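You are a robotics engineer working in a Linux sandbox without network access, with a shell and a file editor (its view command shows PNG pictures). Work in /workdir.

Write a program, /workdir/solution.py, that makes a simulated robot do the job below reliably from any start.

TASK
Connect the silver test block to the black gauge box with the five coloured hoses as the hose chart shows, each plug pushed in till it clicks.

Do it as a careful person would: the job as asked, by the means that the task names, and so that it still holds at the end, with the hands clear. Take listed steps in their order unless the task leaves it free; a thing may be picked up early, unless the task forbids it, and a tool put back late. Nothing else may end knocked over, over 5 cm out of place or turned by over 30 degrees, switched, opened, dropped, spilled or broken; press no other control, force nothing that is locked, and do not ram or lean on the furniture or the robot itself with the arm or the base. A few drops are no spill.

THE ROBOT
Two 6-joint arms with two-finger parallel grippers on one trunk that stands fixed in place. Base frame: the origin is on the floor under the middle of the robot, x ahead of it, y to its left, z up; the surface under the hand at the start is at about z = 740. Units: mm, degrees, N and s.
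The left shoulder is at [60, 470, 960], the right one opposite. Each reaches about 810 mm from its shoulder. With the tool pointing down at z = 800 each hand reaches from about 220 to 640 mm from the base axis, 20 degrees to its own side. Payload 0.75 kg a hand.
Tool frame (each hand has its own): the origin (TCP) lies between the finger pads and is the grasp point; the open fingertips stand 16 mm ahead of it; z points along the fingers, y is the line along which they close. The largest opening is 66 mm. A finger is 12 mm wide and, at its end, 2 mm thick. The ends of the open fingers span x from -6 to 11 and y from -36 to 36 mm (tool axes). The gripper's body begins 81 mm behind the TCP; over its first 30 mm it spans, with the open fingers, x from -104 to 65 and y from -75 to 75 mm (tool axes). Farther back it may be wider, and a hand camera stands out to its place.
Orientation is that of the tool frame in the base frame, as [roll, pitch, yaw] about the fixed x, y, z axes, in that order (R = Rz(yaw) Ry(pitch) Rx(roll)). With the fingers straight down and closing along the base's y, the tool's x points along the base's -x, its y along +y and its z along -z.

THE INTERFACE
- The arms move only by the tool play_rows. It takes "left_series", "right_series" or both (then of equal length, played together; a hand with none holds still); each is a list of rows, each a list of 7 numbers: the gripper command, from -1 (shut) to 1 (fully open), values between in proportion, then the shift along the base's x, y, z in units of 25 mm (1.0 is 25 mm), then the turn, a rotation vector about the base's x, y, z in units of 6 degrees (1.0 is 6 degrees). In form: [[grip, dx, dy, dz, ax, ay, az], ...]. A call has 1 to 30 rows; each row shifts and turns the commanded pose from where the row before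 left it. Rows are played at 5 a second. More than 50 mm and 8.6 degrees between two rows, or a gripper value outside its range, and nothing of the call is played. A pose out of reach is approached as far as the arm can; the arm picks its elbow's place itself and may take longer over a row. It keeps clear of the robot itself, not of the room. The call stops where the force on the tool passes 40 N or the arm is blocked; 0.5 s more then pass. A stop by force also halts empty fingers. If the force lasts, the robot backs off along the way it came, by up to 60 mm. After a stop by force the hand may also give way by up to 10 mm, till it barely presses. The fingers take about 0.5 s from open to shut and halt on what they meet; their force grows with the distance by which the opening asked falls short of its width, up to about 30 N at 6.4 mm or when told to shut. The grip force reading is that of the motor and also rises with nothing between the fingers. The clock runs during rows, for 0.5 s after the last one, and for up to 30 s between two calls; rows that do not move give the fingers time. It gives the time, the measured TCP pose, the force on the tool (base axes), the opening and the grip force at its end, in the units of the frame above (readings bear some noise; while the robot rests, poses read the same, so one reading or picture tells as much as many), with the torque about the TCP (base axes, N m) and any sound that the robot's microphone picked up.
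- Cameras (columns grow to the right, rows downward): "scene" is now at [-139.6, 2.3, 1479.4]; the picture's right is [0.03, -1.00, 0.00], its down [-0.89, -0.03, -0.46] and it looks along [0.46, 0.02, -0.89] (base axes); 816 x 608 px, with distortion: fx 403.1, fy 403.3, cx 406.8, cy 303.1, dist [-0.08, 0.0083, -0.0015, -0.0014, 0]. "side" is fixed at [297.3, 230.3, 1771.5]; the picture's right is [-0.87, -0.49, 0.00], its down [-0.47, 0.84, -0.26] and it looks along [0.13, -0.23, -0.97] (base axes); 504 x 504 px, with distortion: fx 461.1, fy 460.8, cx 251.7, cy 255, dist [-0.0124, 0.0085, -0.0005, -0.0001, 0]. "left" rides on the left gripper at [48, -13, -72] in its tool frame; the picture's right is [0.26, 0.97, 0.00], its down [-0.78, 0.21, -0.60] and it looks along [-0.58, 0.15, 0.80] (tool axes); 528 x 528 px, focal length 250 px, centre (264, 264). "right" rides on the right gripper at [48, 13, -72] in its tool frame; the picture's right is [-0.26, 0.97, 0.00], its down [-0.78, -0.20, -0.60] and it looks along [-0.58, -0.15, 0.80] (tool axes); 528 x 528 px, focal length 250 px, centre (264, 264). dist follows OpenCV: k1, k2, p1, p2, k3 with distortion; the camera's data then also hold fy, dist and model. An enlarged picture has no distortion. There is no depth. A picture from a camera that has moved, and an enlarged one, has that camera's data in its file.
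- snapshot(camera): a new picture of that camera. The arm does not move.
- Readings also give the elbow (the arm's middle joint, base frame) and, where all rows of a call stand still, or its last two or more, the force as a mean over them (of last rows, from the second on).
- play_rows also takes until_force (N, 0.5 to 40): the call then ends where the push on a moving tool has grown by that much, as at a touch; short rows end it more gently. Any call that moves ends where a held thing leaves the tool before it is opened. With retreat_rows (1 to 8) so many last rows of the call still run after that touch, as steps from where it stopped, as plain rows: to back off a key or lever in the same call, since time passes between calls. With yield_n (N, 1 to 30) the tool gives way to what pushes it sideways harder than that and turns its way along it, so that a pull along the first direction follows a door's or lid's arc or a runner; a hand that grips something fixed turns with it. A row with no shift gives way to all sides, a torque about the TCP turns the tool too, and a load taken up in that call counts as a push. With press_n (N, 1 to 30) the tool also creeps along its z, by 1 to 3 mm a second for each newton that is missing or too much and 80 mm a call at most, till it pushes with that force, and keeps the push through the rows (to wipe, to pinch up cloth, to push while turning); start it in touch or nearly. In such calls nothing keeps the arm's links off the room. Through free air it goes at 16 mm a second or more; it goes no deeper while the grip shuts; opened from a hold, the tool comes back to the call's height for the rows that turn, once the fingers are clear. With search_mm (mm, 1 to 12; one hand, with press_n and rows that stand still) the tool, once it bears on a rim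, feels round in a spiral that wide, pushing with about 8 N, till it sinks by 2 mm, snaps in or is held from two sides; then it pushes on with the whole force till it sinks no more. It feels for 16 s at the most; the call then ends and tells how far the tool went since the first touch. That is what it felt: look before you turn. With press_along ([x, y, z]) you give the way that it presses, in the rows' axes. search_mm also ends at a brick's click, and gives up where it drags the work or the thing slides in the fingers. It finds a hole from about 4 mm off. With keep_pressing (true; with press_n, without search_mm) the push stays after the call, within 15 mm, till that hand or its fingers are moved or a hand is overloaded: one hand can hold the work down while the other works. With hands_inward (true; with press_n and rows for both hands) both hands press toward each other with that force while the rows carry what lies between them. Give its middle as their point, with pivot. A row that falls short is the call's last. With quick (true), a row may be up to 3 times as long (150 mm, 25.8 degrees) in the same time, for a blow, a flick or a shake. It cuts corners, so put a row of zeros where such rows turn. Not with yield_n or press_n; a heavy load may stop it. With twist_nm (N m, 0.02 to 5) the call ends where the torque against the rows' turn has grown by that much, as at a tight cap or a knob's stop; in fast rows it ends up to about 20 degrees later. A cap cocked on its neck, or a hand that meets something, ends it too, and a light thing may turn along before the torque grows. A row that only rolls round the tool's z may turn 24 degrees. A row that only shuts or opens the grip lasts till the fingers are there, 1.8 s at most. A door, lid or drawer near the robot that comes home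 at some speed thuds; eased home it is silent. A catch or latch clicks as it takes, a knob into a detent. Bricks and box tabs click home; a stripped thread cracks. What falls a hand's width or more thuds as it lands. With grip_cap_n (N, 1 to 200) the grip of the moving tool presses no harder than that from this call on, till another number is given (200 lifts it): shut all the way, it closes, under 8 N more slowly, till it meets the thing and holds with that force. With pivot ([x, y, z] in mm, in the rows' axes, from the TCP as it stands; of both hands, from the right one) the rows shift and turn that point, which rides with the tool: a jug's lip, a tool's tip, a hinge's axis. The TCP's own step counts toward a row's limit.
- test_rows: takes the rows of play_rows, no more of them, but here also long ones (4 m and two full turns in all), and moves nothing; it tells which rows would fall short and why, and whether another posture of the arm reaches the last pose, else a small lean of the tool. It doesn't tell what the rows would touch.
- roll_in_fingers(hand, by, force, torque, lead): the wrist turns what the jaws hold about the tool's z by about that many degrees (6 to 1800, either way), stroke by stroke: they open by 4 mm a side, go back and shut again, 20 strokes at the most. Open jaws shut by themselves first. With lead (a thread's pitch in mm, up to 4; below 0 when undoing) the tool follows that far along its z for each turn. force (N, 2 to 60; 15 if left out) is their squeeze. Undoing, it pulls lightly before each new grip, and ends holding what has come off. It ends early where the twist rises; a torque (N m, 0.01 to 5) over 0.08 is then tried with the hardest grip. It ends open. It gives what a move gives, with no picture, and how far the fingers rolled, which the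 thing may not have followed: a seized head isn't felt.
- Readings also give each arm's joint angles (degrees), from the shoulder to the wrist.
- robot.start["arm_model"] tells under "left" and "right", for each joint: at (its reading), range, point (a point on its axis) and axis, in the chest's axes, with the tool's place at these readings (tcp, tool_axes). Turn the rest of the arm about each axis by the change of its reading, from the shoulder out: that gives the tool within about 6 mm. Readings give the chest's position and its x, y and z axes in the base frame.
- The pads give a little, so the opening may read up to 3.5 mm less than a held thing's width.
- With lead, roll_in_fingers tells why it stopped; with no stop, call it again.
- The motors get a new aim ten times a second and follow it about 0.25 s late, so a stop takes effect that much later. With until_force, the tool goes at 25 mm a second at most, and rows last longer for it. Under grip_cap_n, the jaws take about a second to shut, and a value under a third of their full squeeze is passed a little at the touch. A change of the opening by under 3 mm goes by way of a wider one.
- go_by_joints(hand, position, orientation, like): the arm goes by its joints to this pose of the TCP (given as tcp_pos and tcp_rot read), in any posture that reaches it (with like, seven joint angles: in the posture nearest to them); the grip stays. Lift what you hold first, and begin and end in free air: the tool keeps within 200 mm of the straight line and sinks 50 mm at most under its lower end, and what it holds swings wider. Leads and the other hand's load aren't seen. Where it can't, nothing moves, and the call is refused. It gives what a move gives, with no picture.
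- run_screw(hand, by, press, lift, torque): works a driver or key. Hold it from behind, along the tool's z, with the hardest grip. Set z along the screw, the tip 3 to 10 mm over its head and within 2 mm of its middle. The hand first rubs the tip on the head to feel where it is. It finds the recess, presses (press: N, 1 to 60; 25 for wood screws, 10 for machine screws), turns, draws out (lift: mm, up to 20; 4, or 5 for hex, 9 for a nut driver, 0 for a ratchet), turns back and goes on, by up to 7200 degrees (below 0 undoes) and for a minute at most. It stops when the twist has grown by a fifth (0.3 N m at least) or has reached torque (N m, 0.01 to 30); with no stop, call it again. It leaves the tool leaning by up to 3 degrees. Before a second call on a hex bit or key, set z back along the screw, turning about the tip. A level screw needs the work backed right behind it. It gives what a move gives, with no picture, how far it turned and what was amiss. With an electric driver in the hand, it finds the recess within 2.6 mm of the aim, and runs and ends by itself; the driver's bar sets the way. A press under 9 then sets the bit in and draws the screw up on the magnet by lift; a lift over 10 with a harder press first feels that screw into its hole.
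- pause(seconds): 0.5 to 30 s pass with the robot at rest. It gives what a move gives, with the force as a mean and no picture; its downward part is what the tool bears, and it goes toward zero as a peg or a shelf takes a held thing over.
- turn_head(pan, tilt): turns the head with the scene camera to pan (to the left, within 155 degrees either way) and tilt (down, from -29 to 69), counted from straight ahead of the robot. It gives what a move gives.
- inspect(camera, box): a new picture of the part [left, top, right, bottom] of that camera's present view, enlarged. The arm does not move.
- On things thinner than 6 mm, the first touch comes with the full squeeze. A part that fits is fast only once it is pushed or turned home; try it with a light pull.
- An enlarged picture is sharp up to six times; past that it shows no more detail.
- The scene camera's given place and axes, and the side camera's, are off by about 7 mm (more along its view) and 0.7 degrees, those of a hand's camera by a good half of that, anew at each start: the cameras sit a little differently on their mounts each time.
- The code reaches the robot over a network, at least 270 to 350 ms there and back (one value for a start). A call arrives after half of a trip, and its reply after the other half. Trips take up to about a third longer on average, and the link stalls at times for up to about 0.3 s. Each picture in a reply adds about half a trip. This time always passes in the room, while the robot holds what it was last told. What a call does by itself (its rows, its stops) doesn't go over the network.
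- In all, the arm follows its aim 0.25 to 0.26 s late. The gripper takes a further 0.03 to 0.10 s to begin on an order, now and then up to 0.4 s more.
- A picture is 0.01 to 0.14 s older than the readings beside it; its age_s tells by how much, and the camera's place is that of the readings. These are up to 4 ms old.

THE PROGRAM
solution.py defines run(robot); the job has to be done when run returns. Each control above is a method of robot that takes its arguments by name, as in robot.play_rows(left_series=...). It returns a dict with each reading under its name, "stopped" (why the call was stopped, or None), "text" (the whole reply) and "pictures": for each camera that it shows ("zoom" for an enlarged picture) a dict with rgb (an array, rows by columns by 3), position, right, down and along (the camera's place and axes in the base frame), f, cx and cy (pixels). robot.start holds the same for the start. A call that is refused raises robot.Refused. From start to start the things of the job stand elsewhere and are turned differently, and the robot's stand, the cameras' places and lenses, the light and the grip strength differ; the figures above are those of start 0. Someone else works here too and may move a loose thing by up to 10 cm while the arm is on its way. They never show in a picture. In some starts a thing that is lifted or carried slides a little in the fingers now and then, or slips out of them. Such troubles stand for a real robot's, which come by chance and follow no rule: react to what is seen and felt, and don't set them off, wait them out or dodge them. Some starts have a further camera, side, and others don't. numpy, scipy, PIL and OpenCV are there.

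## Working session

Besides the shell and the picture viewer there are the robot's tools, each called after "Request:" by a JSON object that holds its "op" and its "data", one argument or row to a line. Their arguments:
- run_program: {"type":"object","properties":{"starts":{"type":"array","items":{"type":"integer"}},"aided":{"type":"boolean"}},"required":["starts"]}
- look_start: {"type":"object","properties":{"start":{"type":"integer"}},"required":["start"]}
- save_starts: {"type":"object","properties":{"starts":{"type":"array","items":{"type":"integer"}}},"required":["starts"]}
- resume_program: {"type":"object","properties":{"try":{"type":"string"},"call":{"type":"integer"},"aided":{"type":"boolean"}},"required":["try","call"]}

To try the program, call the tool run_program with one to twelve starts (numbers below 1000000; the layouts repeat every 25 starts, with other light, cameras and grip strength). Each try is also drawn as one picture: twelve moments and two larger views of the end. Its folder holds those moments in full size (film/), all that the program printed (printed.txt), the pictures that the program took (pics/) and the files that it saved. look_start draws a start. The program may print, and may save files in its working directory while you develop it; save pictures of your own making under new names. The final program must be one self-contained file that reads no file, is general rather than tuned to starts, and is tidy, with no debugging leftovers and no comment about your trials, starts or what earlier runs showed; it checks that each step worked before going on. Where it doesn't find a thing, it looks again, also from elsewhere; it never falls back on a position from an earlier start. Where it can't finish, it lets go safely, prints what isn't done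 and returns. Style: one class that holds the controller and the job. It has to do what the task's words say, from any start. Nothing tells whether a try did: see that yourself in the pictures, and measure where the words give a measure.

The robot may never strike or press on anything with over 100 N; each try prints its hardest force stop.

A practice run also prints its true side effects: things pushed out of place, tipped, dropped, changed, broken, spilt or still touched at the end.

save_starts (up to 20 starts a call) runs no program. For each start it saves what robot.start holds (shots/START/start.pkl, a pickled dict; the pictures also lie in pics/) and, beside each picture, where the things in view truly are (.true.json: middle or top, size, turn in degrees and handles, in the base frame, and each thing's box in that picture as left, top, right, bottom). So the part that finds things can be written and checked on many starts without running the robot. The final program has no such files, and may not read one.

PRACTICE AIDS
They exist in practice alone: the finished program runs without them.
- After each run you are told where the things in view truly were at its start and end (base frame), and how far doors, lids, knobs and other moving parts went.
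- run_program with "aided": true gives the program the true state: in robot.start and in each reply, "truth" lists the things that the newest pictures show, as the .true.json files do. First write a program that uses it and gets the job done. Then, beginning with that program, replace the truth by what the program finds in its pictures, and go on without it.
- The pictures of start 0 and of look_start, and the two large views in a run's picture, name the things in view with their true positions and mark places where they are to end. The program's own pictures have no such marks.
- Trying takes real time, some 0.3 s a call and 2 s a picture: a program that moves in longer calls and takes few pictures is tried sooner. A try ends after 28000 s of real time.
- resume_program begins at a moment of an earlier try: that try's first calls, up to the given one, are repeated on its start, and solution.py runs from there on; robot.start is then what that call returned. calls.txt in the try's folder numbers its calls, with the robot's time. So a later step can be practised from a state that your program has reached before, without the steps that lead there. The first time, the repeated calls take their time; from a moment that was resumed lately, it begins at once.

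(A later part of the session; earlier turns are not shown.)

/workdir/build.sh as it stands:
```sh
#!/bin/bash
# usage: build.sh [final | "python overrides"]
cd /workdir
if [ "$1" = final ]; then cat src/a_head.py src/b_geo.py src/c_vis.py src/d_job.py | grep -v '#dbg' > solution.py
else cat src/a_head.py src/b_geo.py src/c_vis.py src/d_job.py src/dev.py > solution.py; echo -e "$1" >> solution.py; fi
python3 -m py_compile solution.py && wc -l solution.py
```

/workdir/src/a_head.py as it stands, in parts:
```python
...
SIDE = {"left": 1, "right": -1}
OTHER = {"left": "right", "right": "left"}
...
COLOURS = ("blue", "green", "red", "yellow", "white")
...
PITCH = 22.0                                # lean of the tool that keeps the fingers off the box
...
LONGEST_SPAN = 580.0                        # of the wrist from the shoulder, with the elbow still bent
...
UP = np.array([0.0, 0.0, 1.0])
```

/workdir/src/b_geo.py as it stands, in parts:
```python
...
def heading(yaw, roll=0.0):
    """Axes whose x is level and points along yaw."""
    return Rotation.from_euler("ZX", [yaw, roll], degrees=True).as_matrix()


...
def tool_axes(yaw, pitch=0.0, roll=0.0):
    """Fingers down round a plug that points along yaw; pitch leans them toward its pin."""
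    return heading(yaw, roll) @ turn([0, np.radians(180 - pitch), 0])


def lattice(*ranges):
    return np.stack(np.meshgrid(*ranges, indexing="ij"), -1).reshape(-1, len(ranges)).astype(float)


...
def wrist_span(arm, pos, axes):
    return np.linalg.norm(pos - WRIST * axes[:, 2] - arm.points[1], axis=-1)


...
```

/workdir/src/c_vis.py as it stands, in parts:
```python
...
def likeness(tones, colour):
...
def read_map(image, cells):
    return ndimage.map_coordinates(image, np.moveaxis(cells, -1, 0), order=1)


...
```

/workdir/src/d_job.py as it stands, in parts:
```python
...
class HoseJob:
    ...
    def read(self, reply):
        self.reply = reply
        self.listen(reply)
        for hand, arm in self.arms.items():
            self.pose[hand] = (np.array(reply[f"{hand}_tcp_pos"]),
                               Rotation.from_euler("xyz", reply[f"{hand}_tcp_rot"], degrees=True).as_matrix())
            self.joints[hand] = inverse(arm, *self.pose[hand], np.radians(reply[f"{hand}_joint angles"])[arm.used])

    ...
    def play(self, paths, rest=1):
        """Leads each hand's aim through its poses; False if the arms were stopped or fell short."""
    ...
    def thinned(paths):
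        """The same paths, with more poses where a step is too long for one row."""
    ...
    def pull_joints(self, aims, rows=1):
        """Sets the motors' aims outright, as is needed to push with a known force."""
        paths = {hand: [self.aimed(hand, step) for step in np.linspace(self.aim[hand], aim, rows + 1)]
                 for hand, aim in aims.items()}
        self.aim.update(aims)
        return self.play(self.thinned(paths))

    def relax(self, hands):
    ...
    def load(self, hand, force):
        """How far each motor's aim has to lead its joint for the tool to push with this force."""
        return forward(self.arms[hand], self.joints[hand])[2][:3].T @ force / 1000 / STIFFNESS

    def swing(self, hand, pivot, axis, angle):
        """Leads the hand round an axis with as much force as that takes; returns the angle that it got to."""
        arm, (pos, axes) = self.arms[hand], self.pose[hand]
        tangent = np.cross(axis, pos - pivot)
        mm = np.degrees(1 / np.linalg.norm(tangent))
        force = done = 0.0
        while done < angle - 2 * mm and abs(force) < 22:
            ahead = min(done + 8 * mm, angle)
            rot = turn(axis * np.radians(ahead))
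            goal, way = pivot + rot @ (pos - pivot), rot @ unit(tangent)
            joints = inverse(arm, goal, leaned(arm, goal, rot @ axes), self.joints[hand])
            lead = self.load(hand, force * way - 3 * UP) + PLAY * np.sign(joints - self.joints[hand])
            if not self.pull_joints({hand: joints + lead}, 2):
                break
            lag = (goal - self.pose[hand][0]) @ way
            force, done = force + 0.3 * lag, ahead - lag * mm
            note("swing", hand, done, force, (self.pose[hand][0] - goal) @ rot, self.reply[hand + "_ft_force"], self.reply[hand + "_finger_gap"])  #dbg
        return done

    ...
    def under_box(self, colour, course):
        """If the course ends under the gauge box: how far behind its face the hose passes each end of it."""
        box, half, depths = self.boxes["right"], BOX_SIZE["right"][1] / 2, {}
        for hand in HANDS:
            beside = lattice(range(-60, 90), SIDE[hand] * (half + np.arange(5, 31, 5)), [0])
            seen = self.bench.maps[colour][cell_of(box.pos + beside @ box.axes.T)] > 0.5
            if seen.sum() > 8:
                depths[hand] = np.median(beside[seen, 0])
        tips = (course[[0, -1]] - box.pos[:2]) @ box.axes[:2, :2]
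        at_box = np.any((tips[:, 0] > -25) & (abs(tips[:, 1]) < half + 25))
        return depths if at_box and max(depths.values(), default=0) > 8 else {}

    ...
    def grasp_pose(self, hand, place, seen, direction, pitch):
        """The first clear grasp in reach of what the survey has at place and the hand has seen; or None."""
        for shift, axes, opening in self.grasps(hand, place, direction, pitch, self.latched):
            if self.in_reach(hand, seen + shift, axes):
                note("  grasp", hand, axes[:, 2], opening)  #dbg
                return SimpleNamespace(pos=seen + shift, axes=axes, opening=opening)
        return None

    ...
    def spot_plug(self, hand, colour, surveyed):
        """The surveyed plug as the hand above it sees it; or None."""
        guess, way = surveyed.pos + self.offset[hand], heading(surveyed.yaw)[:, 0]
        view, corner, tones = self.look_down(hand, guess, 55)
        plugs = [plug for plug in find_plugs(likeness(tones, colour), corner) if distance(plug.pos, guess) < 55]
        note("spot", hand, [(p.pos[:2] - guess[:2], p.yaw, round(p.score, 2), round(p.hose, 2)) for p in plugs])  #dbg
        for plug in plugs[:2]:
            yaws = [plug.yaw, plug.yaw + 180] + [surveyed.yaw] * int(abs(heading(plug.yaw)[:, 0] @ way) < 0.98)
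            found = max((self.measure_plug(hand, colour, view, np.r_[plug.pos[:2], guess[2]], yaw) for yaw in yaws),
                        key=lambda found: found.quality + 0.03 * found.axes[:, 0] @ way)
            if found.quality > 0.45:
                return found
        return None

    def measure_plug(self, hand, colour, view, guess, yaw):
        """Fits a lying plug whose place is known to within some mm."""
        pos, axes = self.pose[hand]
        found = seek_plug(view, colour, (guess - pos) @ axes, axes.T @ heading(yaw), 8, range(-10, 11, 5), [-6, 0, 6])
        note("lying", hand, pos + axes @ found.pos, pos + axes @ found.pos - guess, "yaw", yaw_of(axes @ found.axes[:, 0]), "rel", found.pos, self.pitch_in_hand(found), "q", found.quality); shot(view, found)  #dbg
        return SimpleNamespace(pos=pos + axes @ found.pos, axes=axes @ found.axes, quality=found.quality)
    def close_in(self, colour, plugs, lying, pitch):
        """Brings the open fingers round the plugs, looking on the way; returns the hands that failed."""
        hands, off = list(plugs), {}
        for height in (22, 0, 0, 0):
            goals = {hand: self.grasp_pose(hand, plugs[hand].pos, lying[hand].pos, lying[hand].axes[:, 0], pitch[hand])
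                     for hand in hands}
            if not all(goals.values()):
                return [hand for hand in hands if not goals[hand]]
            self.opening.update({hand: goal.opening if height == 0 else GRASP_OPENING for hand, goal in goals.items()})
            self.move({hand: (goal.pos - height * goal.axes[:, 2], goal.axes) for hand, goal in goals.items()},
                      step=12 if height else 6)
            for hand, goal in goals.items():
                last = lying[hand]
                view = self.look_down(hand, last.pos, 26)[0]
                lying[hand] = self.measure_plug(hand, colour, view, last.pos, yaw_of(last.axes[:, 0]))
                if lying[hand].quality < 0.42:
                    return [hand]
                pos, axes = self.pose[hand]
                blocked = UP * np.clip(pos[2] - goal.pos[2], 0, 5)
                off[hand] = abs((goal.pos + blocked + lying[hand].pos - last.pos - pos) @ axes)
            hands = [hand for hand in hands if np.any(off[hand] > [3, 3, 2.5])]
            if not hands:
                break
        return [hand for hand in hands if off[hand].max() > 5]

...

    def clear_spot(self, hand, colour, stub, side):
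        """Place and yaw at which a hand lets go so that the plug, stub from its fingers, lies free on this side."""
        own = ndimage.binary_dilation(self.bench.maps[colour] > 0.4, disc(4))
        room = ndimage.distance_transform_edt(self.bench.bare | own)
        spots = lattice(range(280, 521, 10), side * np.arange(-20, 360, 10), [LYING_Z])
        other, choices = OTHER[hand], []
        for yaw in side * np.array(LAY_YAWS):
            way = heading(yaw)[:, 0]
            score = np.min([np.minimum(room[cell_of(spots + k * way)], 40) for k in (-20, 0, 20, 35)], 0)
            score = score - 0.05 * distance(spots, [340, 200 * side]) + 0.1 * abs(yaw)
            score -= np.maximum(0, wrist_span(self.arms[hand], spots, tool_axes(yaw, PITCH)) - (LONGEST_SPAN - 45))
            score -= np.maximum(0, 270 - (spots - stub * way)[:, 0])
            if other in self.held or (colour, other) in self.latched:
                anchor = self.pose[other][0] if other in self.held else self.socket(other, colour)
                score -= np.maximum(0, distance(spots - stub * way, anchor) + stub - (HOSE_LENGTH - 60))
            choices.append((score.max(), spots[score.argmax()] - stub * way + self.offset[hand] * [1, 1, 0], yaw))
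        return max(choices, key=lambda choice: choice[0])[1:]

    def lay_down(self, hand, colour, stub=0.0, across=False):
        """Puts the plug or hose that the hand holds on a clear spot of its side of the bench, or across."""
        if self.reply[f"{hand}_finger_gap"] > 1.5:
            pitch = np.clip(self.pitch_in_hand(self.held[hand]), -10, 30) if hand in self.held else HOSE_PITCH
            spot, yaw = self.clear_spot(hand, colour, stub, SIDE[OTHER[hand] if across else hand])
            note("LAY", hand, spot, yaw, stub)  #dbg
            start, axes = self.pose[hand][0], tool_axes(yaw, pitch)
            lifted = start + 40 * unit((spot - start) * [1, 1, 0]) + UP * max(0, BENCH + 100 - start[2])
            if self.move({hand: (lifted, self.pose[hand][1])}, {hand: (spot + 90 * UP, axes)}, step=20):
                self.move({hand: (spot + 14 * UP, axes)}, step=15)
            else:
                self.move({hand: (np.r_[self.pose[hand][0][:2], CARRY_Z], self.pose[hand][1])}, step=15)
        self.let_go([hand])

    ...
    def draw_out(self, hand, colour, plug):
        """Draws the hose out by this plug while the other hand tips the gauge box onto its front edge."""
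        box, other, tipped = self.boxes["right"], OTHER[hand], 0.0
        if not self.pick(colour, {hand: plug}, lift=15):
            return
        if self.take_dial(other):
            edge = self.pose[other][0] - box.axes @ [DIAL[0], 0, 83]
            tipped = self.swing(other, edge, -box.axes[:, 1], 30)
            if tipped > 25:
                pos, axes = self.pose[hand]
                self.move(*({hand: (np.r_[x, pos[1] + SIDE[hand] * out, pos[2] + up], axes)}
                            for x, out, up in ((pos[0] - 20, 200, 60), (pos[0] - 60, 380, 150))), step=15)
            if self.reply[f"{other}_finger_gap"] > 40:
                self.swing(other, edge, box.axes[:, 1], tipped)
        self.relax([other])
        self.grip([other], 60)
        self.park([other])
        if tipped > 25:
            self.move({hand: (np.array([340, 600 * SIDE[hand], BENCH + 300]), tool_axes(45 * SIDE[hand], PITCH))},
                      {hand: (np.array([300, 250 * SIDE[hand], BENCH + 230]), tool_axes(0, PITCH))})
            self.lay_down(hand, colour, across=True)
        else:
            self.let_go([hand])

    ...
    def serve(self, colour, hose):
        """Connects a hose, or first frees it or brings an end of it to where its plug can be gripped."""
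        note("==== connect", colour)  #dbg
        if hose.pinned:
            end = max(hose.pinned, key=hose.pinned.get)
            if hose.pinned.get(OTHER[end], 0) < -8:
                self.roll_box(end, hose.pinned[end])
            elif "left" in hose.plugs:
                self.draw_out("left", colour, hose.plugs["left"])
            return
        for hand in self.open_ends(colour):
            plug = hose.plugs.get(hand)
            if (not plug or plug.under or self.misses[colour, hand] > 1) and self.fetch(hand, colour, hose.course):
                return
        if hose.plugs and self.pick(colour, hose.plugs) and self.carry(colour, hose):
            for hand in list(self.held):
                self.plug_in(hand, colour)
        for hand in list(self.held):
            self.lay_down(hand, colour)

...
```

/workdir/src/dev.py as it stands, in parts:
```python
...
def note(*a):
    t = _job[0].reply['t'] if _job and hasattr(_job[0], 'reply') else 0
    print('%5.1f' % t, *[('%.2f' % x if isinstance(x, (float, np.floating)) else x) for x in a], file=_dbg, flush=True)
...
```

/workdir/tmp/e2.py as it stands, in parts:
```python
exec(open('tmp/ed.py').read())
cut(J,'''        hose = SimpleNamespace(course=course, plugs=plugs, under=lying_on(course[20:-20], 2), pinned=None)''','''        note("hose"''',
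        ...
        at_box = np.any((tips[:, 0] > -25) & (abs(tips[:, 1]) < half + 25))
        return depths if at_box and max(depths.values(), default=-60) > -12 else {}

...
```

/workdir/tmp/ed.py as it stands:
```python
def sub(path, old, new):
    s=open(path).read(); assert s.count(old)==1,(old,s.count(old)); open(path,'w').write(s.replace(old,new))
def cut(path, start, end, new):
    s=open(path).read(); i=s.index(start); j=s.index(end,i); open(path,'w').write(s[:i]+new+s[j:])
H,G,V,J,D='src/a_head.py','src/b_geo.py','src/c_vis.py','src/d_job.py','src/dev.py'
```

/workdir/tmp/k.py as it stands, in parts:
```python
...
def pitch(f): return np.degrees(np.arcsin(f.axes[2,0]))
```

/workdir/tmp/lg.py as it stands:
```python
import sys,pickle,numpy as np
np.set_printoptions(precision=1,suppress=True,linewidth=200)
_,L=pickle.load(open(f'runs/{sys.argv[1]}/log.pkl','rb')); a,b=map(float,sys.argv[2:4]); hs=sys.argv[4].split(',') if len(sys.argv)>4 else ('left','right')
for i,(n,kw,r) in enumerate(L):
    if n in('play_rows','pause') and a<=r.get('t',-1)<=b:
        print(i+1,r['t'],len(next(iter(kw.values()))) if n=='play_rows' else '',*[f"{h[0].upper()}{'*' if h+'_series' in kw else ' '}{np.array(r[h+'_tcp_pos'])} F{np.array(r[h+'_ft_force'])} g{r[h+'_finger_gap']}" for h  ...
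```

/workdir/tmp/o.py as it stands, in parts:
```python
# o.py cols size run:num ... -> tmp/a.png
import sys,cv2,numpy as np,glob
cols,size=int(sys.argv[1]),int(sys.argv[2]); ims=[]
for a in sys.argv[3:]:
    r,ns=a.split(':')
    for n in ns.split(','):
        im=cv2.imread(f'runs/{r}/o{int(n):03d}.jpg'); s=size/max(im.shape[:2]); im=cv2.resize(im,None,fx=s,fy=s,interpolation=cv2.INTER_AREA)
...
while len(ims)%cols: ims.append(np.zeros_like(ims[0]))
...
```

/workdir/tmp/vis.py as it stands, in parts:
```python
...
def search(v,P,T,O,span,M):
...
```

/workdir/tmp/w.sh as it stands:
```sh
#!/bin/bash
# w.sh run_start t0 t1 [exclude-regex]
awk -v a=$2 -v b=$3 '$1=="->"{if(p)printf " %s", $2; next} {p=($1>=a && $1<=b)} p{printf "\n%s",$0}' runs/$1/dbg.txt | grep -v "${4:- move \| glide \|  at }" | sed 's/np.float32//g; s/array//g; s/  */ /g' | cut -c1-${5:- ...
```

View /workdir/tmp/a.png

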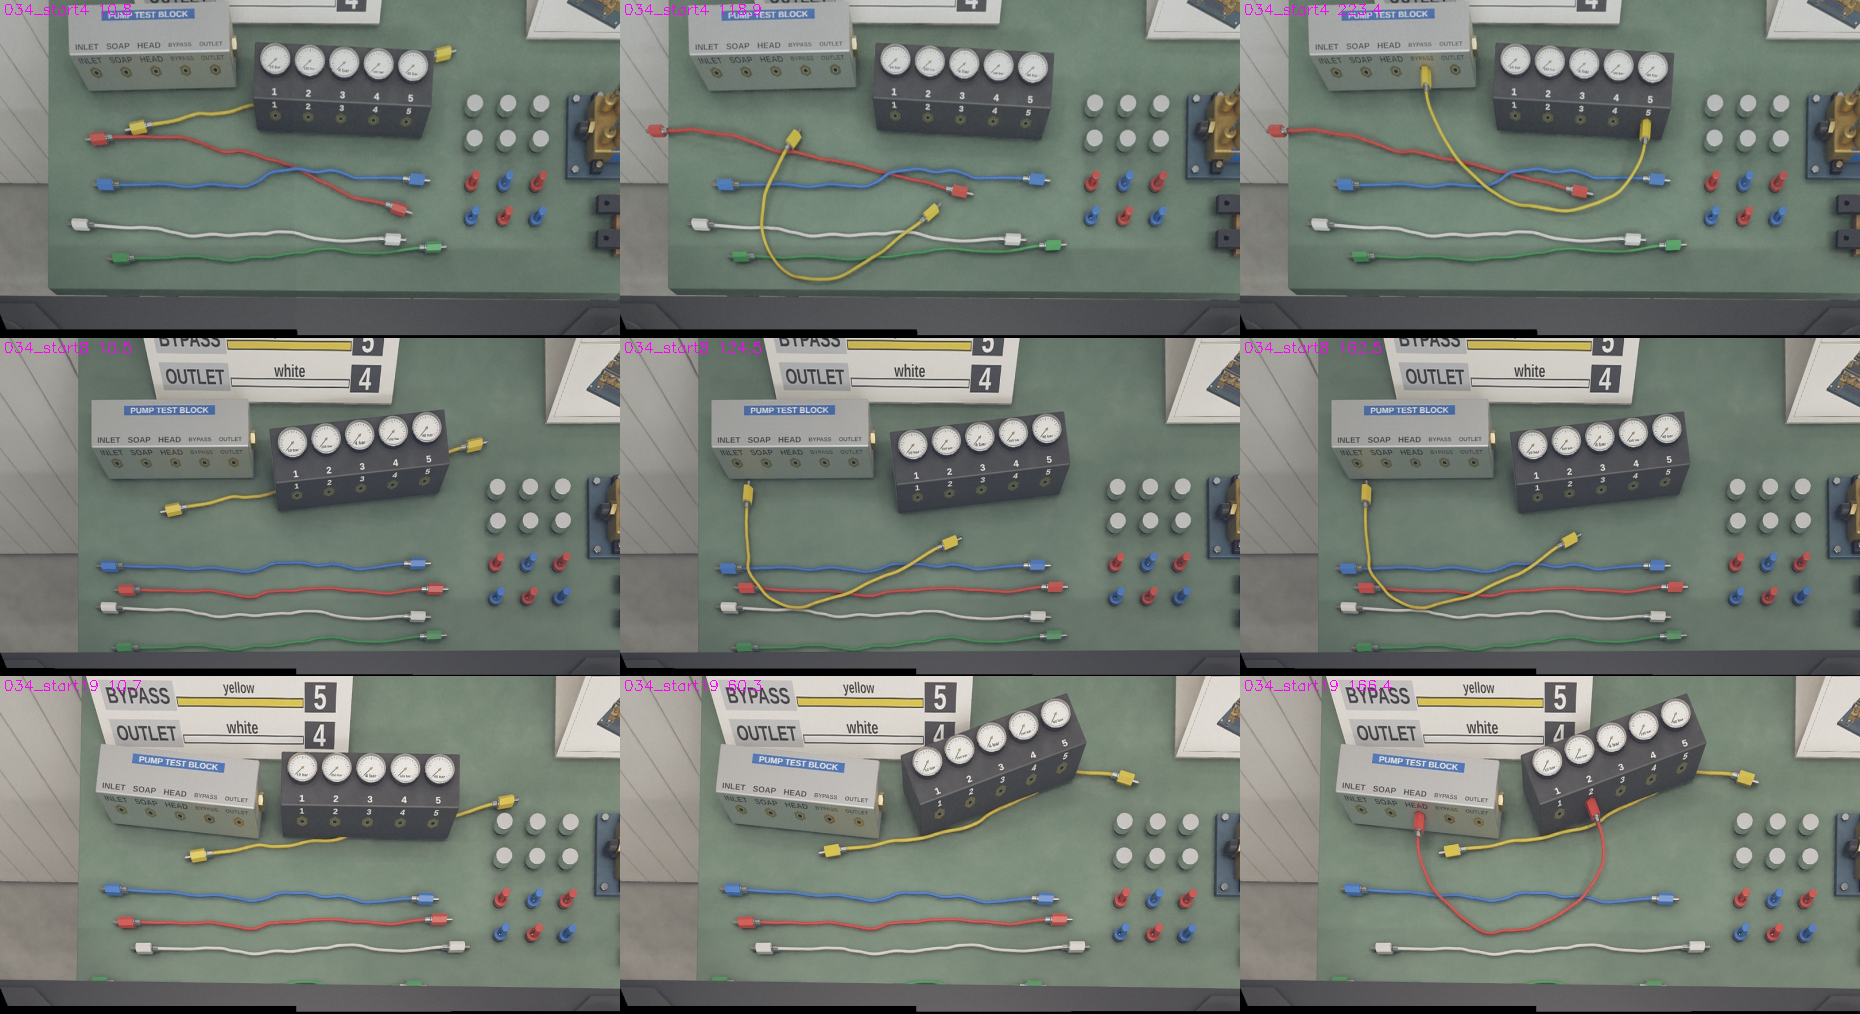

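```bash
cd /workdir; tmp/w.sh 034_start19 20 61 | cut -c1-150; tmp/w.sh 034_start8 50 156| grep -v "hose \|box " | cut -c1-150
```

```text
 20.2 row 0.87 [ 1. 14. 2.5 0.6 -0.9]
 20.2 offset left [ 1.68 14.92 -2.54]
 20.2 row 0.89 [-9.5 20. -2. 2.1 -0.9]
 20.2 offset right [ 9.03 19.48 5.53]
 20.2 ==== connect yellow
 20.2 ROLL right 42.00
 27.2 swing right 1.33 0.67 [-2.33 0.09 -6.5 ] [-4.3, -3.0, 3.8] 0.00
 28.7 swing right 3.03 0.85 [-0.92 -0.85 -4.6 ] [-2.7, -0.7, -3.9] 0.00
 30.2 swing right 4.09 1.88 [-2.85 2.29 -2.5 ] [-10.1, -2.3, -1.2] 0.00
 31.7 swing right 5.42 2.54 [-1.84 1.47 -0.9 ] [-10.0, -1.6, -1.6] 0.00
 33.2 swing right 5.77 4.48 [ -6.47 0.99 -10.7 ] [-16.1, -2.4, 4.0] 0.00
 34.7 swing right 7.64 4.45 [-1.18 -3.82 -8.3 ] [-8.7, 0.0, -5.3] 0.00
 36.2 swing right 9.24 4.76 [-1.62 -1.6 -4. ] [-12.6, -2.5, -2.1] 0.00
 37.7 swing right 11.06 4.79 [-0.66 -1.66 -0.6 ] [-13.0, -3.2, 0.0] 0.00
 39.2 swing right 12.39 5.46 [-3.31 -2.9 -9.7 ] [-15.0, -4.8, 5.2] 0.00
 40.6 swing right 14.32 5.35 [-0.91 -3.86 -5.3 ] [-11.5, -1.4, -3.0] 0.00
 42.2 swing right 14.53 7.47 [ -7.64 -0.59 -13.3 ] [-22.7, -6.7, 5.5] 0.00
 43.7 swing right 16.62 7.15 [-0.55 -5.01 -7.9 ] [-9.3, -1.1, -4.3] 0.00
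 45.1 swing right 18.91 6.58 [ 0.69 -4.02 -0.8 ] [-13.0, -4.1, -1.1] 0.00
 46.7 swing right 19.31 8.46 [ -7.36 -2.23 -13.7 ] [-25.2, -8.6, 4.9] 0.00
 48.2 swing right 21.45 8.07 [-0.05 -4.23 -7.4 ] [-10.1, -3.0, -4.5] 0.00
 49.7 swing right 23.44 7.88 [-1.11 -5.37 -8.6 ] [-18.3, -8.0, 3.9] 0.00
 51.2 swing right 26.09 6.82 [ 2.77 -2.8 2.8 ] [-16.0, -6.9, -1.1] 0.00
 52.7 swing right 27.53 7.21 [ -2.63 -3.82 -11.4 ] [-21.0, -8.9, 2.9] 0.00
 60.3 box left [480.75 218. ] -6.15 1.36 1.97
 60.3 box right [ 522.75 -119. ] 20.55 1.01 1.23
 60.3 hose blue 558 set() [('right', ([ 360., -203.]), -90.0, (1.39), set()), ('left', ([377., 342.]), 90.0, (1.35), set())]
 60.3 hose green 62 set() []
 60.3 hose red 557 set() [('right', ([ 324., -226.]), -90.0, (1.39), set()), ('left', ([319., 319.]), 90.0, (1.36), set())]
 60.3 hose yellow 93 set() [('left', ([444., 171.]), 100.0, (1.39), set()), ('right', ([ 570., -342.]), -105.0, (1.26), set())]
 60.3 hose white 551 set() [('left', ([276., 290.]), 90.0, (1.4), set()), ('right', ([ 279., -258.]), -90.0, (1.35), set())]
 60.3 order ('red', 'blue', 'yellow', 'white', 'green') [np.float64(0.1), np.float64(1.0), np.float64(-0.1), np.float64(-0.3), np.float64(0.6), np.flo
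 60.3 ==== connect red

 52.3 down [ 1.88 1.88 -5.57] [5.8, 0.9, 9.9]
 56.7 swing right 2.94 0.85 [ 1.29 0.33 -3.08] [19.9, 11.7, 5.2] 46.40
 58.2 swing right 5.75 1.77 [ 1.17 0.12 -3.71] [23.4, 14.8, 2.8] 46.40
 59.6 swing right 8.54 2.70 [ 1.23 0.2 -3.64] [23.6, 16.5, 1.2] 46.40
 61.0 swing right 11.48 3.55 [ 0.98 0.19 -3.58] [23.0, 14.0, -0.2] 46.40
 62.5 swing right 14.75 4.22 [ 0.52 0.13 -3.18] [23.7, 14.6, 0.8] 46.40
 63.9 swing right 18.22 4.79 [ 0.17 0.53 -3.02] [22.8, 13.3, 0.7] 46.40
 65.4 swing right 22.12 5.14 [-0.5 0.69 -2.64] [21.7, 11.8, 1.8] 46.40
 66.8 swing right 26.95 4.99 [-1.72 0.47 -1.58] [21.7, 11.1, 0.2] 46.40
 68.4 swing right 30.88 4.53 [-2.43 0.55 -0.69] [20.7, 11.4, 0.7] 46.40
 76.7 swing right 5.45 -0.42 [ 1.4 -0.48 -1.37] [-1.9, -0.2, 10.2] 46.40
 78.2 swing right 11.17 -0.98 [ 1.88 -0.8 -1.52] [0.4, -1.0, 8.5] 46.40
 79.6 swing right 17.47 -1.84 [ 2.9 -0.93 -1.94] [0.7, 0.2, 8.0] 46.40
 81.1 swing right 24.80 -3.23 [ 4.72 -1.4 -2.24] [1.6, -2.1, 6.7] 46.40
 82.5 swing right 30.27 -3.66 [ 1.51 -1.53 -2.27] [-7.9, -8.6, 7.5] 46.40
102.6 LAY left [404.38 -33.22 748.5 ] -80 0.00
124.5 order ('yellow', 'red', 'blue', 'white', 'green') [np.float64(1.6), np.float64(9.5), np.float64(1.3), np.float64(1.1), np.float64(0.1), np.float
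124.5 ==== connect yellow
134.7 spot right [(([-3.99, 1.87]), -60.0, (1.36), (1.0))]
134.7 lying right [408.81 -27.7 746.54] [-0.19 1.3 -3.38] yaw -66.80 rel [13.6 -9.16 63.71] 19.67 q 0.70 o008
134.7 lying right [408.65 -27.33 747.02] [-0.35 1.67 -2.89] yaw 113.31 rel [13.83 -9.09 63.13] -19.64 q 0.56 o009
134.7 spot left [(([-1.38, 3.22]), -10.0, (1.31), (1.0))]
134.7 lying left [498.43 326.14 750.01] [-2.57 0.14 -0.77] yaw -3.65 rel [ 8.78 2.06 65.78] 18.86 q 0.71 o010
134.7 lying left [497.83 326.18 750.39] [-3.17 0.18 -0.4 ] yaw 176.43 rel [ 9.2 1.94 65.22] -16.05 q 0.56 o011
134.7 grasp right [ 0.35 -0.23 -0.91] 28.00
134.7 grasp left [ 0.4 -0.03 -0.92] 28.00
139.7 lying right [407.3 -27.74 746.34] [-1.51 -0.04 -0.2 ] yaw -66.46 rel [ 0.55 3.58 27.2 ] 22.97 q 0.72 o012
139.7 lying left [496.49 324.84 749.53] [-1.93 -1.3 -0.49] yaw -3.87 rel [ 1.29 -2.7 32.66] 22.46 q 0.77 o013
139.7 grasp right [ 0.35 -0.23 -0.91] 28.00
139.7 grasp left [ 0.39 -0.03 -0.92] 28.00
144.2 lying right [407.52 -27.64 746.13] [ 0.22 0.1 -0.21] yaw -66.43 rel [ 2.02 -4.46 18.45] 21.73 q 0.67 o014
144.2 lying left [496.12 324.89 749.47] [-0.38 0.05 -0.05] yaw -3.90 rel [ 1.97 -0.74 11.2 ] 22.58 q 0.77 o015
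150.8 held right [ 3.37 0.43 21.14] pitch 26.27 yaw 2.33 q 0.39 gap 13.70 o016
150.8 BADHOLD right
150.8 held left [ 1.5 0.6 10.81] pitch 21.77 yaw 0.66 q 0.73 gap 16.00 o017
154.5 MISSED ['right']
```

```bash
cd /workdir; python3 tmp/o.py 3 500 034_start8:12,14,16; tmp/w.sh 034_start8 139 151 "lying\|hose" | cut -c1-150
```

```text
139.7 move right [397.67 -20.92 779.45] err [-1.97 -2.88 -8.75] [-0.79 0.34 -0.04]
139.7 move left [486.18 326.92 780.66] err [-0.78 0.78 -0.56] [0.29 0.15 0.16]
139.7 grasp right [ 0.35 -0.23 -0.91] 28.00
139.7 grasp left [ 0.39 -0.03 -0.92] 28.00
144.2 move right [403.79 -26.15 759.25] err [1.71 2.05 6.05] [ 0.63 -0.51 -0.02]
144.2 move left [493.13 325.06 760.05] err [0.27 0.54 0.25] [ 0.25 -0.44 0.08]
150.8 move right [400.51 -8.56 815.01] err [ 0.69 2.26 -1.21] [ 0.07 0.12 -0.23]
150.8 move left [478.94 326.02 805.37] err [ 1.26 -0.62 1.03] [-0.16 0.31 0.02]
150.8 held right [ 3.37 0.43 21.14] pitch 26.27 yaw 2.33 q 0.39 gap 13.70 o016
150.8 BADHOLD right
150.8 held left [ 1.5 0.6 10.81] pitch 21.77 yaw 0.66 q 0.73 gap 16.00 o017
```

View /workdir/tmp/a.png

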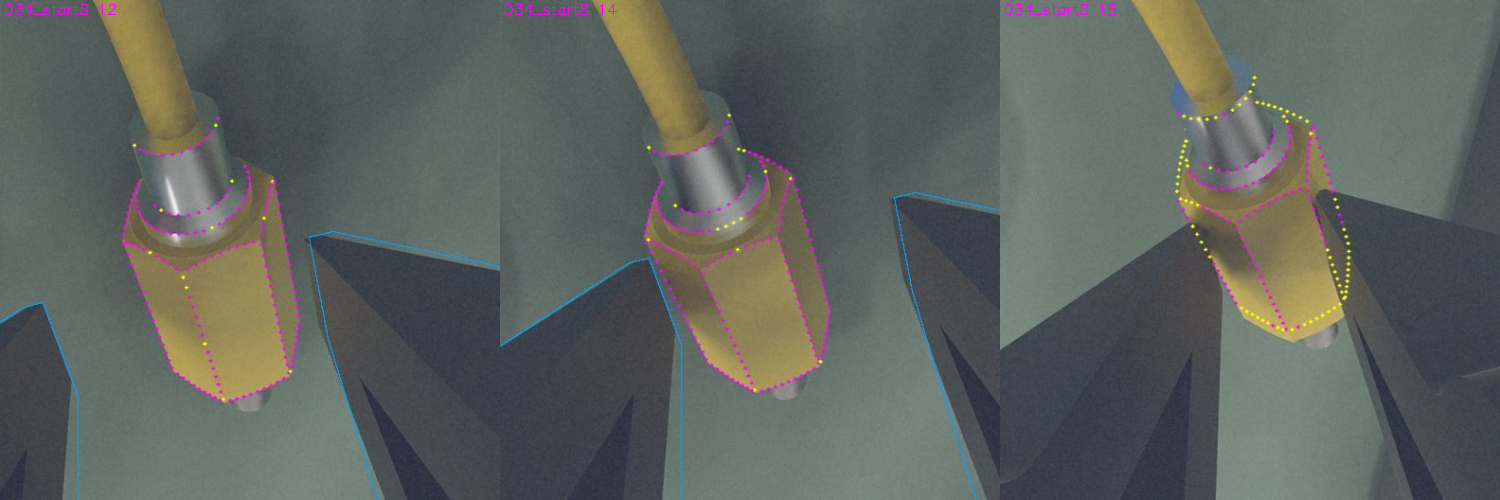

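```bash
cd /workdir; cat > tmp/tr.py <<'E'
# tr.py run_start colour t0 t1 : truth of a hose's plugs whenever it changed, with tcp
import sys,pickle,numpy as np
np.set_printoptions(precision=0,suppress=True,linewidth=200)
am,log=pickle.load(open(f'runs/{sys.argv[1]}/log.pkl','rb')); last=None;t=0
for i,(n,kw,r) in enumerate(log):
    t=r.get('t',t)
    if not float(sys.argv[3])<=t<=float(sys.argv[4]) or 'truth' not in r: continue
    T=r['truth']; T=T if isinstance(T,list) else T.get('things',T)
    P=[np.array(x.get('middle')) for x in T if x['name'].startswith(sys.argv[2]) and 'plug' in x['name']]
    s=' '.join(map(str,P))
    if s!=last and P: print(i+1,t,n,s,'L',np.array(r.get('left_tcp_pos',[0])),'R',np.array(r.get('right_tcp_pos',[0])))
    last=s
E
python3 tmp/tr.py 034_start4 red 0 120;python3 tmp/tr.py 034_start4 yellow 60 120; ls runs/034_start4/pics | head -30 | tr '\n' ' '; ls runs/034_start4/film
```

```text
1 3.3 play_rows None None L [348. 251. 897.] R [ 347. -253.  907.]
34 60.4 play_rows None None L [515. 295. 778.] R [544. -34. 830.]
000_left.json 000_left.png 000_right.json 000_right.png 000_scene.json 000_scene.png 000_side.json 000_side.png 002_left.json 002_left.png 003_right.json 003_right.png 007_scene.json 007_scene.png 008_zoom.json 008_zoom.png 009_zoom.json 009_zoom.png 012_left.json 012_left.png 013_right.json 013_right.png 016_zoom.json 016_zoom.png 019_zoom.json 019_zoom.png 023_zoom.json 023_zoom.png 028_zoom.json 028_zoom.png 00_0s.png
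01_11s.png
02_35s.png
03_47s.png
04_65s.png
05_79s.png
06_104s.png
07_131s.png
08_157s.png
09_175s.png
10_207s.png
11_225s.png
```

```bash
cd /workdir; python3 - <<'E'
import pickle,cv2,numpy as np
am,log=pickle.load(open('runs/034_start4/log.pkl','rb'))
print(str(log[33][2]['truth'][:2])[:500])
ims=[cv2.imread(f'runs/034_start4/film/{n}.png') for n in ('04_65s','05_79s','06_104s')]
print(ims[0].shape); cv2.imwrite('tmp/a.png',np.hstack(ims))
E
python3 tmp/lg.py 034_start4 64 104 left | cut -c1-170
```

```text
[{'name': 'blue test hose', 'centre': [426.0, 91.0, 745.0], 'corners': [[413.0, 339.0, 747.0], [428.0, -158.0, 748.0], [428.0, -158.0, 748.0], [413.0, 339.0, 747.0]], 'top_z': 750.0}, {'name': 'blue test plug', 'centre': [413.0, 363.0, 747.0], 'size': [17.0, 15.0, 48.0], 'yaw': 0.0, 'tilt': 90, 'foot_top_z': [736.0, 759.0]}]
(400, 640, 3)
37 64.7 3 L [515.5 294.3 779.1] F[ 3.6 -1.4 -3.7] g14.0  
38 66.0 3 L [515.3 294.1 779.3] F[ 4.2 -1.9 -3.7] g14.0  
39 72.9 30 L*[460.1 669.7 932.6] F[-0.6 -0.8 -6.2] g13.7  
40 74.5 3 L [460.4 669.9 933.3] F[ 0.3 -0.6 -5.5] g13.7  
41 75.9 3 L [460.5 670.2 933.9] F[ 1.7  0.7 -5.1] g13.7  
42 77.3 3 L [460.5 670.4 934.6] F[ 3.3  1.  -3.6] g13.7  
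43 79.2 2 L [460.7 670.5 935.1] F[-2.2  0.  -1.4] g13.7 stopped in row 2 (right hand): the 
44 80.6 1 L [460.6 670.4 935. ] F[-2.6 -0.7 -0.5] g13.7  
45 87.6 30 L [460.7 670.4 935.1] F[-1.4 -0.1 -1.1] g13.7  
46 91.0 13 L [460.8 670.4 935.2] F[-0.5 -1.5 -0.6] g13.7  
47 96.9 25 L*[298.5 253.6 961.3] F[-4.8  6.7 -1.6] g13.7  
48 101.8 20 L*[367.3   9.9 830.8] F[-8.7  9.9  0.4] g14.0  
```

View /workdir/tmp/a.png

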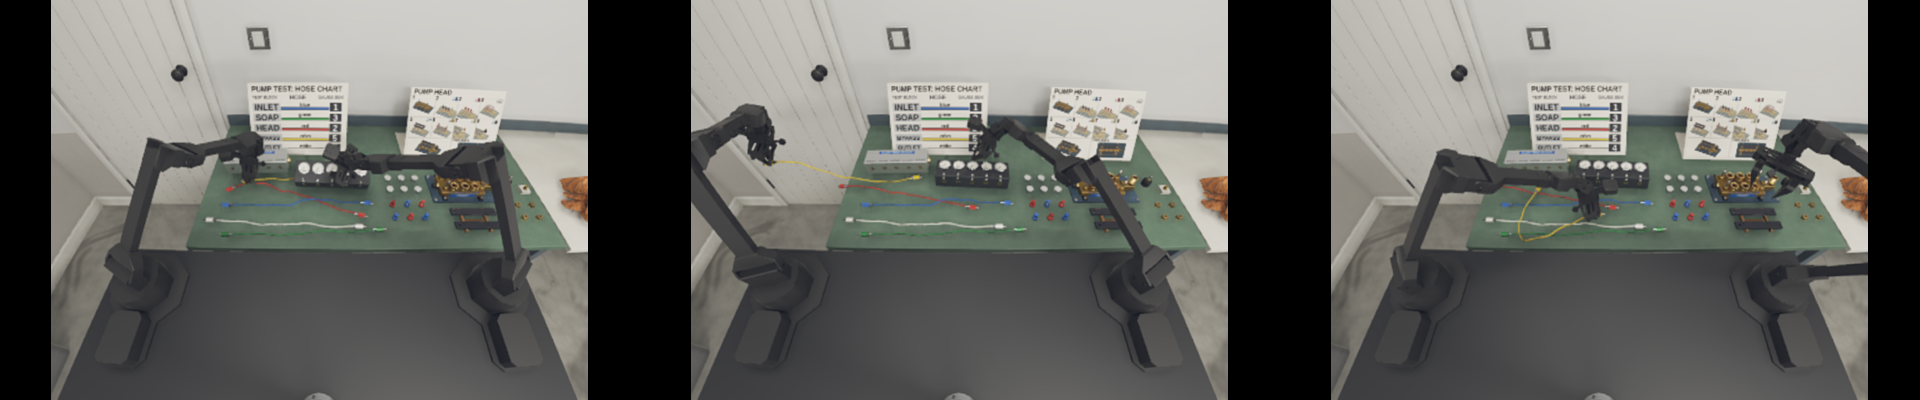

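```bash
cd /workdir; sed -i "s/x.get('middle')/x.get('centre')/" tmp/tr.py; python3 tmp/tr.py 034_start4 red 0 120 | cut -c1-150; python3 tmp/lg.py 034_start4 53 91 right | cut -c1-170; python3 tmp/o.py 3 400 034_start4:5,6,7
```

```text
1 3.3 play_rows [493. 376. 749.] [ 374. -152.  749.] L [348. 251. 897.] R [ 347. -253.  907.]
21 38.3 play_rows [479. 372. 748.] [ 372. -149.  748.] L [511. 302. 758.] R [475. -52. 859.]
22 40.0 play_rows [485. 368. 749.] [ 371. -151.  748.] L [512. 297. 772.] R [475. -52. 859.]
24 44.8 play_rows [486. 367. 750.] [ 370. -152.  748.] L [514. 296. 774.] R [551. -82. 948.]
25 47.5 play_rows [487. 366. 750.] [ 370. -152.  748.] L [514. 296. 775.] R [558. -59. 878.]
29 53.1 play_rows [488. 366. 750.] [ 370. -152.  748.] L [515. 295. 777.] R [562. -40. 819.]
30 54.3 play_rows [488. 365. 750.] [ 370. -152.  748.] L [515. 295. 777.] R [562. -41. 820.]
35 61.8 play_rows [489. 364. 750.] [ 370. -152.  748.] L [515. 294. 779.] R [536. -33. 834.]
36 63.3 play_rows [489. 364. 750.] [ 370. -153.  748.] L [515. 294. 779.] R [526. -32. 837.]
39 72.9 play_rows [513. 489. 739.] [404. -48. 747.] L [460. 670. 933.] R [510. -26. 842.]
29 53.1 9 R*[562.3 -40.4 819.3] F[ 0.6 -3.2 12. ] g60.2  
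30 54.3 2 R*[562.1 -40.6 819.7] F[-7.4 -6.   3.9] g60.2  
31 56.0 1 R*[559.6 -37.4 820.7] F[-4.1 -1.8  6.3] g46.2  
32 57.5 3 R*[554.4 -36.3 823.6] F[18.5 12.9  2.5] g46.5  
33 58.9 3 R*[549.5 -35.5 827.1] F[20.4 14.3  2.4] g46.5  
34 60.4 3 R*[543.5 -34.4 830.1] F[19.4 12.1  3. ] g46.5  
35 61.8 3 R*[536.  -33.1 833.7] F[18.5 12.   3.5] g46.5  
36 63.3 3 R*[526.4 -31.6 837.3] F[16.8 13.1  2.8] g46.5  
37 64.7 3 R*[513.8 -27.6 841. ] F[12.9 16.9  3.9] g46.5  
38 66.0 3 R*[513.4 -28.  841.5] F[ 9.9 17.4  4.5] g46.5  
39 72.9 30 R [510.  -25.5 842.3] F[ 6.9 14.3  1.7] g46.5  
40 74.5 3 R*[532.6 -37.2 833.5] F[ 0.1 -6.8 10.3] g46.5  
41 75.9 3 R*[554.  -36.6 824.1] F[ 3.6 -7.5  4.2] g46.5  
42 77.3 3 R*[562.7 -36.3 820.6] F[-15.4 -26.2   9.3] g46.5  
43 79.2 2 R*[579.5 -44.7 830. ] F[-15.8  -9.1  -0.3] g0.0 stopped in row 2 (right hand): the 
44 80.6 1 R*[579.  -46.3 823.4] F[-0.7 -1.  -0.5] g60.2  
45 87.6 30 R*[ 376.9 -357.2  963.6] F[ 8.1  3.8 -0.1] g60.2  
46 91.0 13 R*[ 302.6 -470.   990.4] F[ 6.6  0.1 -0.5] g60.2  
```

View /workdir/tmp/a.png

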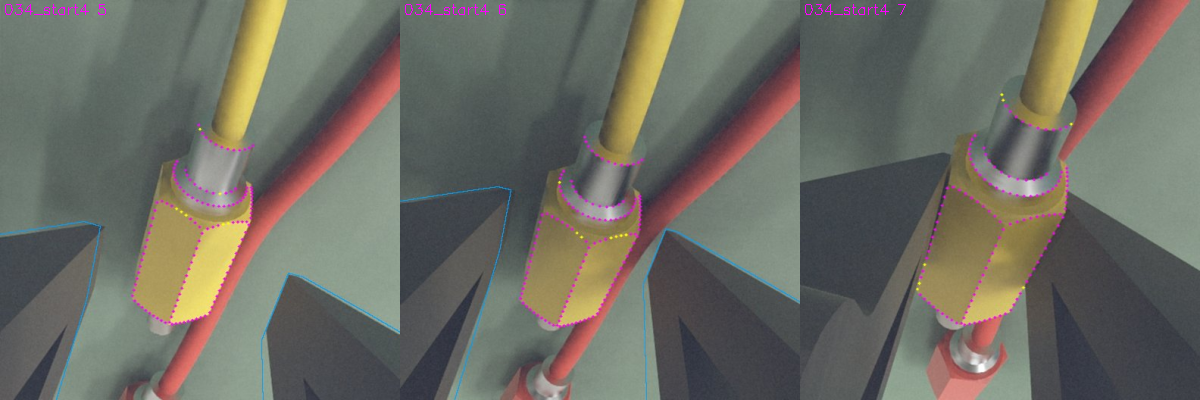

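```bash
cd /workdir; cat > tmp/hz.py <<'E'
import sys,glob,re,numpy as np
rows=[]
for pat in sys.argv[1:]:
  for d in sorted(glob.glob(f'runs/{pat}_start*')):
    last={};first={}
    for l in open(d+'/dbg.txt'):
        w=l.split()
        if len(w)>2 and w[1]=='held':
            v=list(map(float,re.search(r'\[([^\]]*)\]',l).group(1).split())); p=float(w[w.index('pitch')+1]); last[w[2]]=(v[2],v[0],p,float(w[w.index('gap')+1])); first.setdefault(w[2],last[w[2]])
        if len(w)>2 and w[1]=='RESULT':
            rows.append((first.get(w[3],last[w[3]])[0],*last[w[3]],'click True' in l,d[5:],w[0])); first.pop(w[3],None)
rows.sort()
z=np.array([r[1] for r in rows]); print(len(rows),np.histogram(z,range(4,20)))
for r in rows:
    if r[1]>13.3 or not r[5]: print(r)
E
python3 tmp/hz.py 026 027 034
```

```text
131 (array([ 0,  0,  0,  2,  4, 19, 34, 45, 14,  6,  3,  1,  3,  0,  0]), array([ 4,  5,  6,  7,  8,  9, 10, 11, 12, 13, 14, 15, 16, 17, 18, 19]))
(10.24, 10.17, 1.95, 22.99, 13.9, False, '027_start12', '660.4')
(10.3, 10.19, 1.92, 23.0, 13.9, False, '027_start12', '631.3')
(10.35, 10.24, 1.87, 23.01, 14.1, False, '027_start12', '603.6')
(10.8, 10.81, 0.85, 21.85, 13.8, False, '027_start12', '475.8')
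(10.83, 10.82, 0.88, 21.81, 13.8, False, '027_start12', '533.9')
(10.84, 10.79, 0.89, 21.83, 13.8, False, '027_start12', '504.7')
(11.05, 11.04, -1.42, 21.93, 13.8, False, '027_start12', '763.2')
(11.08, 11.06, 2.89, 22.67, 13.8, False, '027_start12', '142.9')
(11.09, 11.1, -1.45, 21.87, 13.8, False, '027_start12', '792.1')
(11.1, 11.06, -1.41, 21.85, 13.8, False, '027_start12', '821.0')
(11.11, 11.04, 2.89, 22.67, 13.8, False, '027_start12', '113.8')
(11.19, 11.06, 2.85, 22.71, 13.8, False, '027_start12', '84.8')
(11.79, 11.76, 0.6, 21.91, 13.8, False, '027_start12', '949.2')
(11.79, 11.81, 0.54, 21.95, 13.8, False, '027_start12', '890.0')
(11.86, 11.75, 0.6, 21.93, 13.8, False, '027_start12', '919.6')
(11.92, 11.64, 3.59, 24.56, 14.1, False, '027_start23', '96.3')
(12.14, 14.55, 0.64, 21.62, 15.6, True, '027_start15', '115.0')
(12.32, 12.32, 1.23, 24.06, 13.9, False, '027_start12', '245.3')
(12.41, 12.35, 1.24, 24.05, 13.8, False, '027_start12', '273.0')
(12.44, 12.41, 1.2, 24.02, 13.8, False, '027_start12', '301.9')
(13.14, 14.49, 1.23, 24.62, 15.5, True, '027_start21', '405.8')
(13.42, 13.37, 1.81, 22.98, 15.8, True, '027_start22', '105.6')
(13.74, 13.61, 1.58, 20.61, 15.4, True, '027_start22', '617.3')
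(13.76, 13.71, 3.32, 21.21, 14.0, True, '027_start14', '525.3')
(13.93, 16.08, 1.29, 18.65, 13.8, True, '027_start15', '659.0')
(13.94, 13.93, 2.3, 21.7, 15.7, True, '034_start4', '185.0')
(14.5, 16.81, 5.68, 20.57, 14.1, True, '027_start23', '623.9')
(14.65, 14.5, 3.59, 18.05, 13.7, True, '027_start24', '80.7')
(14.82, 15.14, 0.06, 19.73, 13.8, True, '027_start15', '458.4')
(16.22, 16.22, 4.0, 21.99, 15.6, True, '027_start22', '326.7')
```

```bash
cd /workdir; cat > tmp/e3.py <<'E'
exec(open('tmp/ed.py').read())
sub(J,'''        self.aim.update(aims)
        return self.play(self.thinned(paths))
''','''        arrived = self.play(self.thinned(paths))
        if arrived:
            self.aim.update(aims)
        return arrived
''')
sub(J,'while done < angle - 2 * mm and','while done < angle - 4 * mm and')
sub(J,'edge, -box.axes[:, 1], 30)','edge, -box.axes[:, 1], 29)')
s=open(J).read().replace('tipped > 25','tipped > 22'); open(J,'w').write(s)
sub(J,'max(depths.values(), default=0) > 8 else','max(depths.values(), default=-60) > -12 else')
sub(J,'''        if hose.pinned:
''','''        if max(hose.pinned.values(), default=0) > 8:
''')
sub(J,'''    def clear_spot(self, hand, colour, stub, side):
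        """Place and yaw at which a hand lets go so that the plug, stub from its fingers, lies free on this side."""
''','''    def clear_spot(self, hand, colour, stub, taker):
        """Place and yaw at which a hand lets go so that the plug, stub from its fingers, lies free for the taker."""
        side = SIDE[taker]
''')
sub(J,'''            score -= np.maximum(0, wrist_span(self.arms[hand], spots, tool_axes(yaw, PITCH)) - (LONGEST_SPAN - 45))
''','''            for arm in (self.arms[hand], self.arms[taker]):
                score -= 0.5 * np.maximum(0, wrist_span(arm, spots, tool_axes(yaw, PITCH)) - (LONGEST_SPAN - 45))
''')
sub(J,'SIDE[OTHER[hand] if across else hand])','OTHER[hand] if across else hand)')
# shallow grasp beside another hose
sub(J,'''            if found.quality > 0.45:
                return found
''','''            if found.quality > 0.45:
                # Fingers that reach down to the bench would trap a neighbouring hose under the plug.
                beside = lattice(range(-8, 9, 2), range(-16, 17)) @ heading(plug.yaw)[:2, :2].T + plug.pos[:2] - corner
                crowded = any(np.sum(read_map(likeness(tones, other), beside) > 0.5) > 20
                              for other in COLOURS if other != colour)
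                surveyed.raised = 3.5 * crowded * UP
                if crowded: note("CROWDED", hand)  #dbg
                return found
''')
sub(J,'''        for height in (22, 0, 0, 0):
            goals = {hand: self.grasp_pose(hand, plugs[hand].pos, lying[hand].pos, lying[hand].axes[:, 0], pitch[hand])
                     for hand in hands}
''','''        for height, allowance in ((22, 0), (0, 0), (0, 3), (0, 5)):
            goals = {hand: self.grasp_pose(hand, plugs[hand].pos + plugs[hand].raised, lying[hand].pos + plugs[hand].raised,
                                           lying[hand].axes[:, 0], pitch[hand]) for hand in hands}
''')
sub(J,'np.clip(pos[2] - goal.pos[2], 0, 5)','np.clip(pos[2] - goal.pos[2], 0, allowance)')
E
python3 tmp/e3.py;  ./build.sh "ROUNDS=2"
```

```text
1565 solution.py
```

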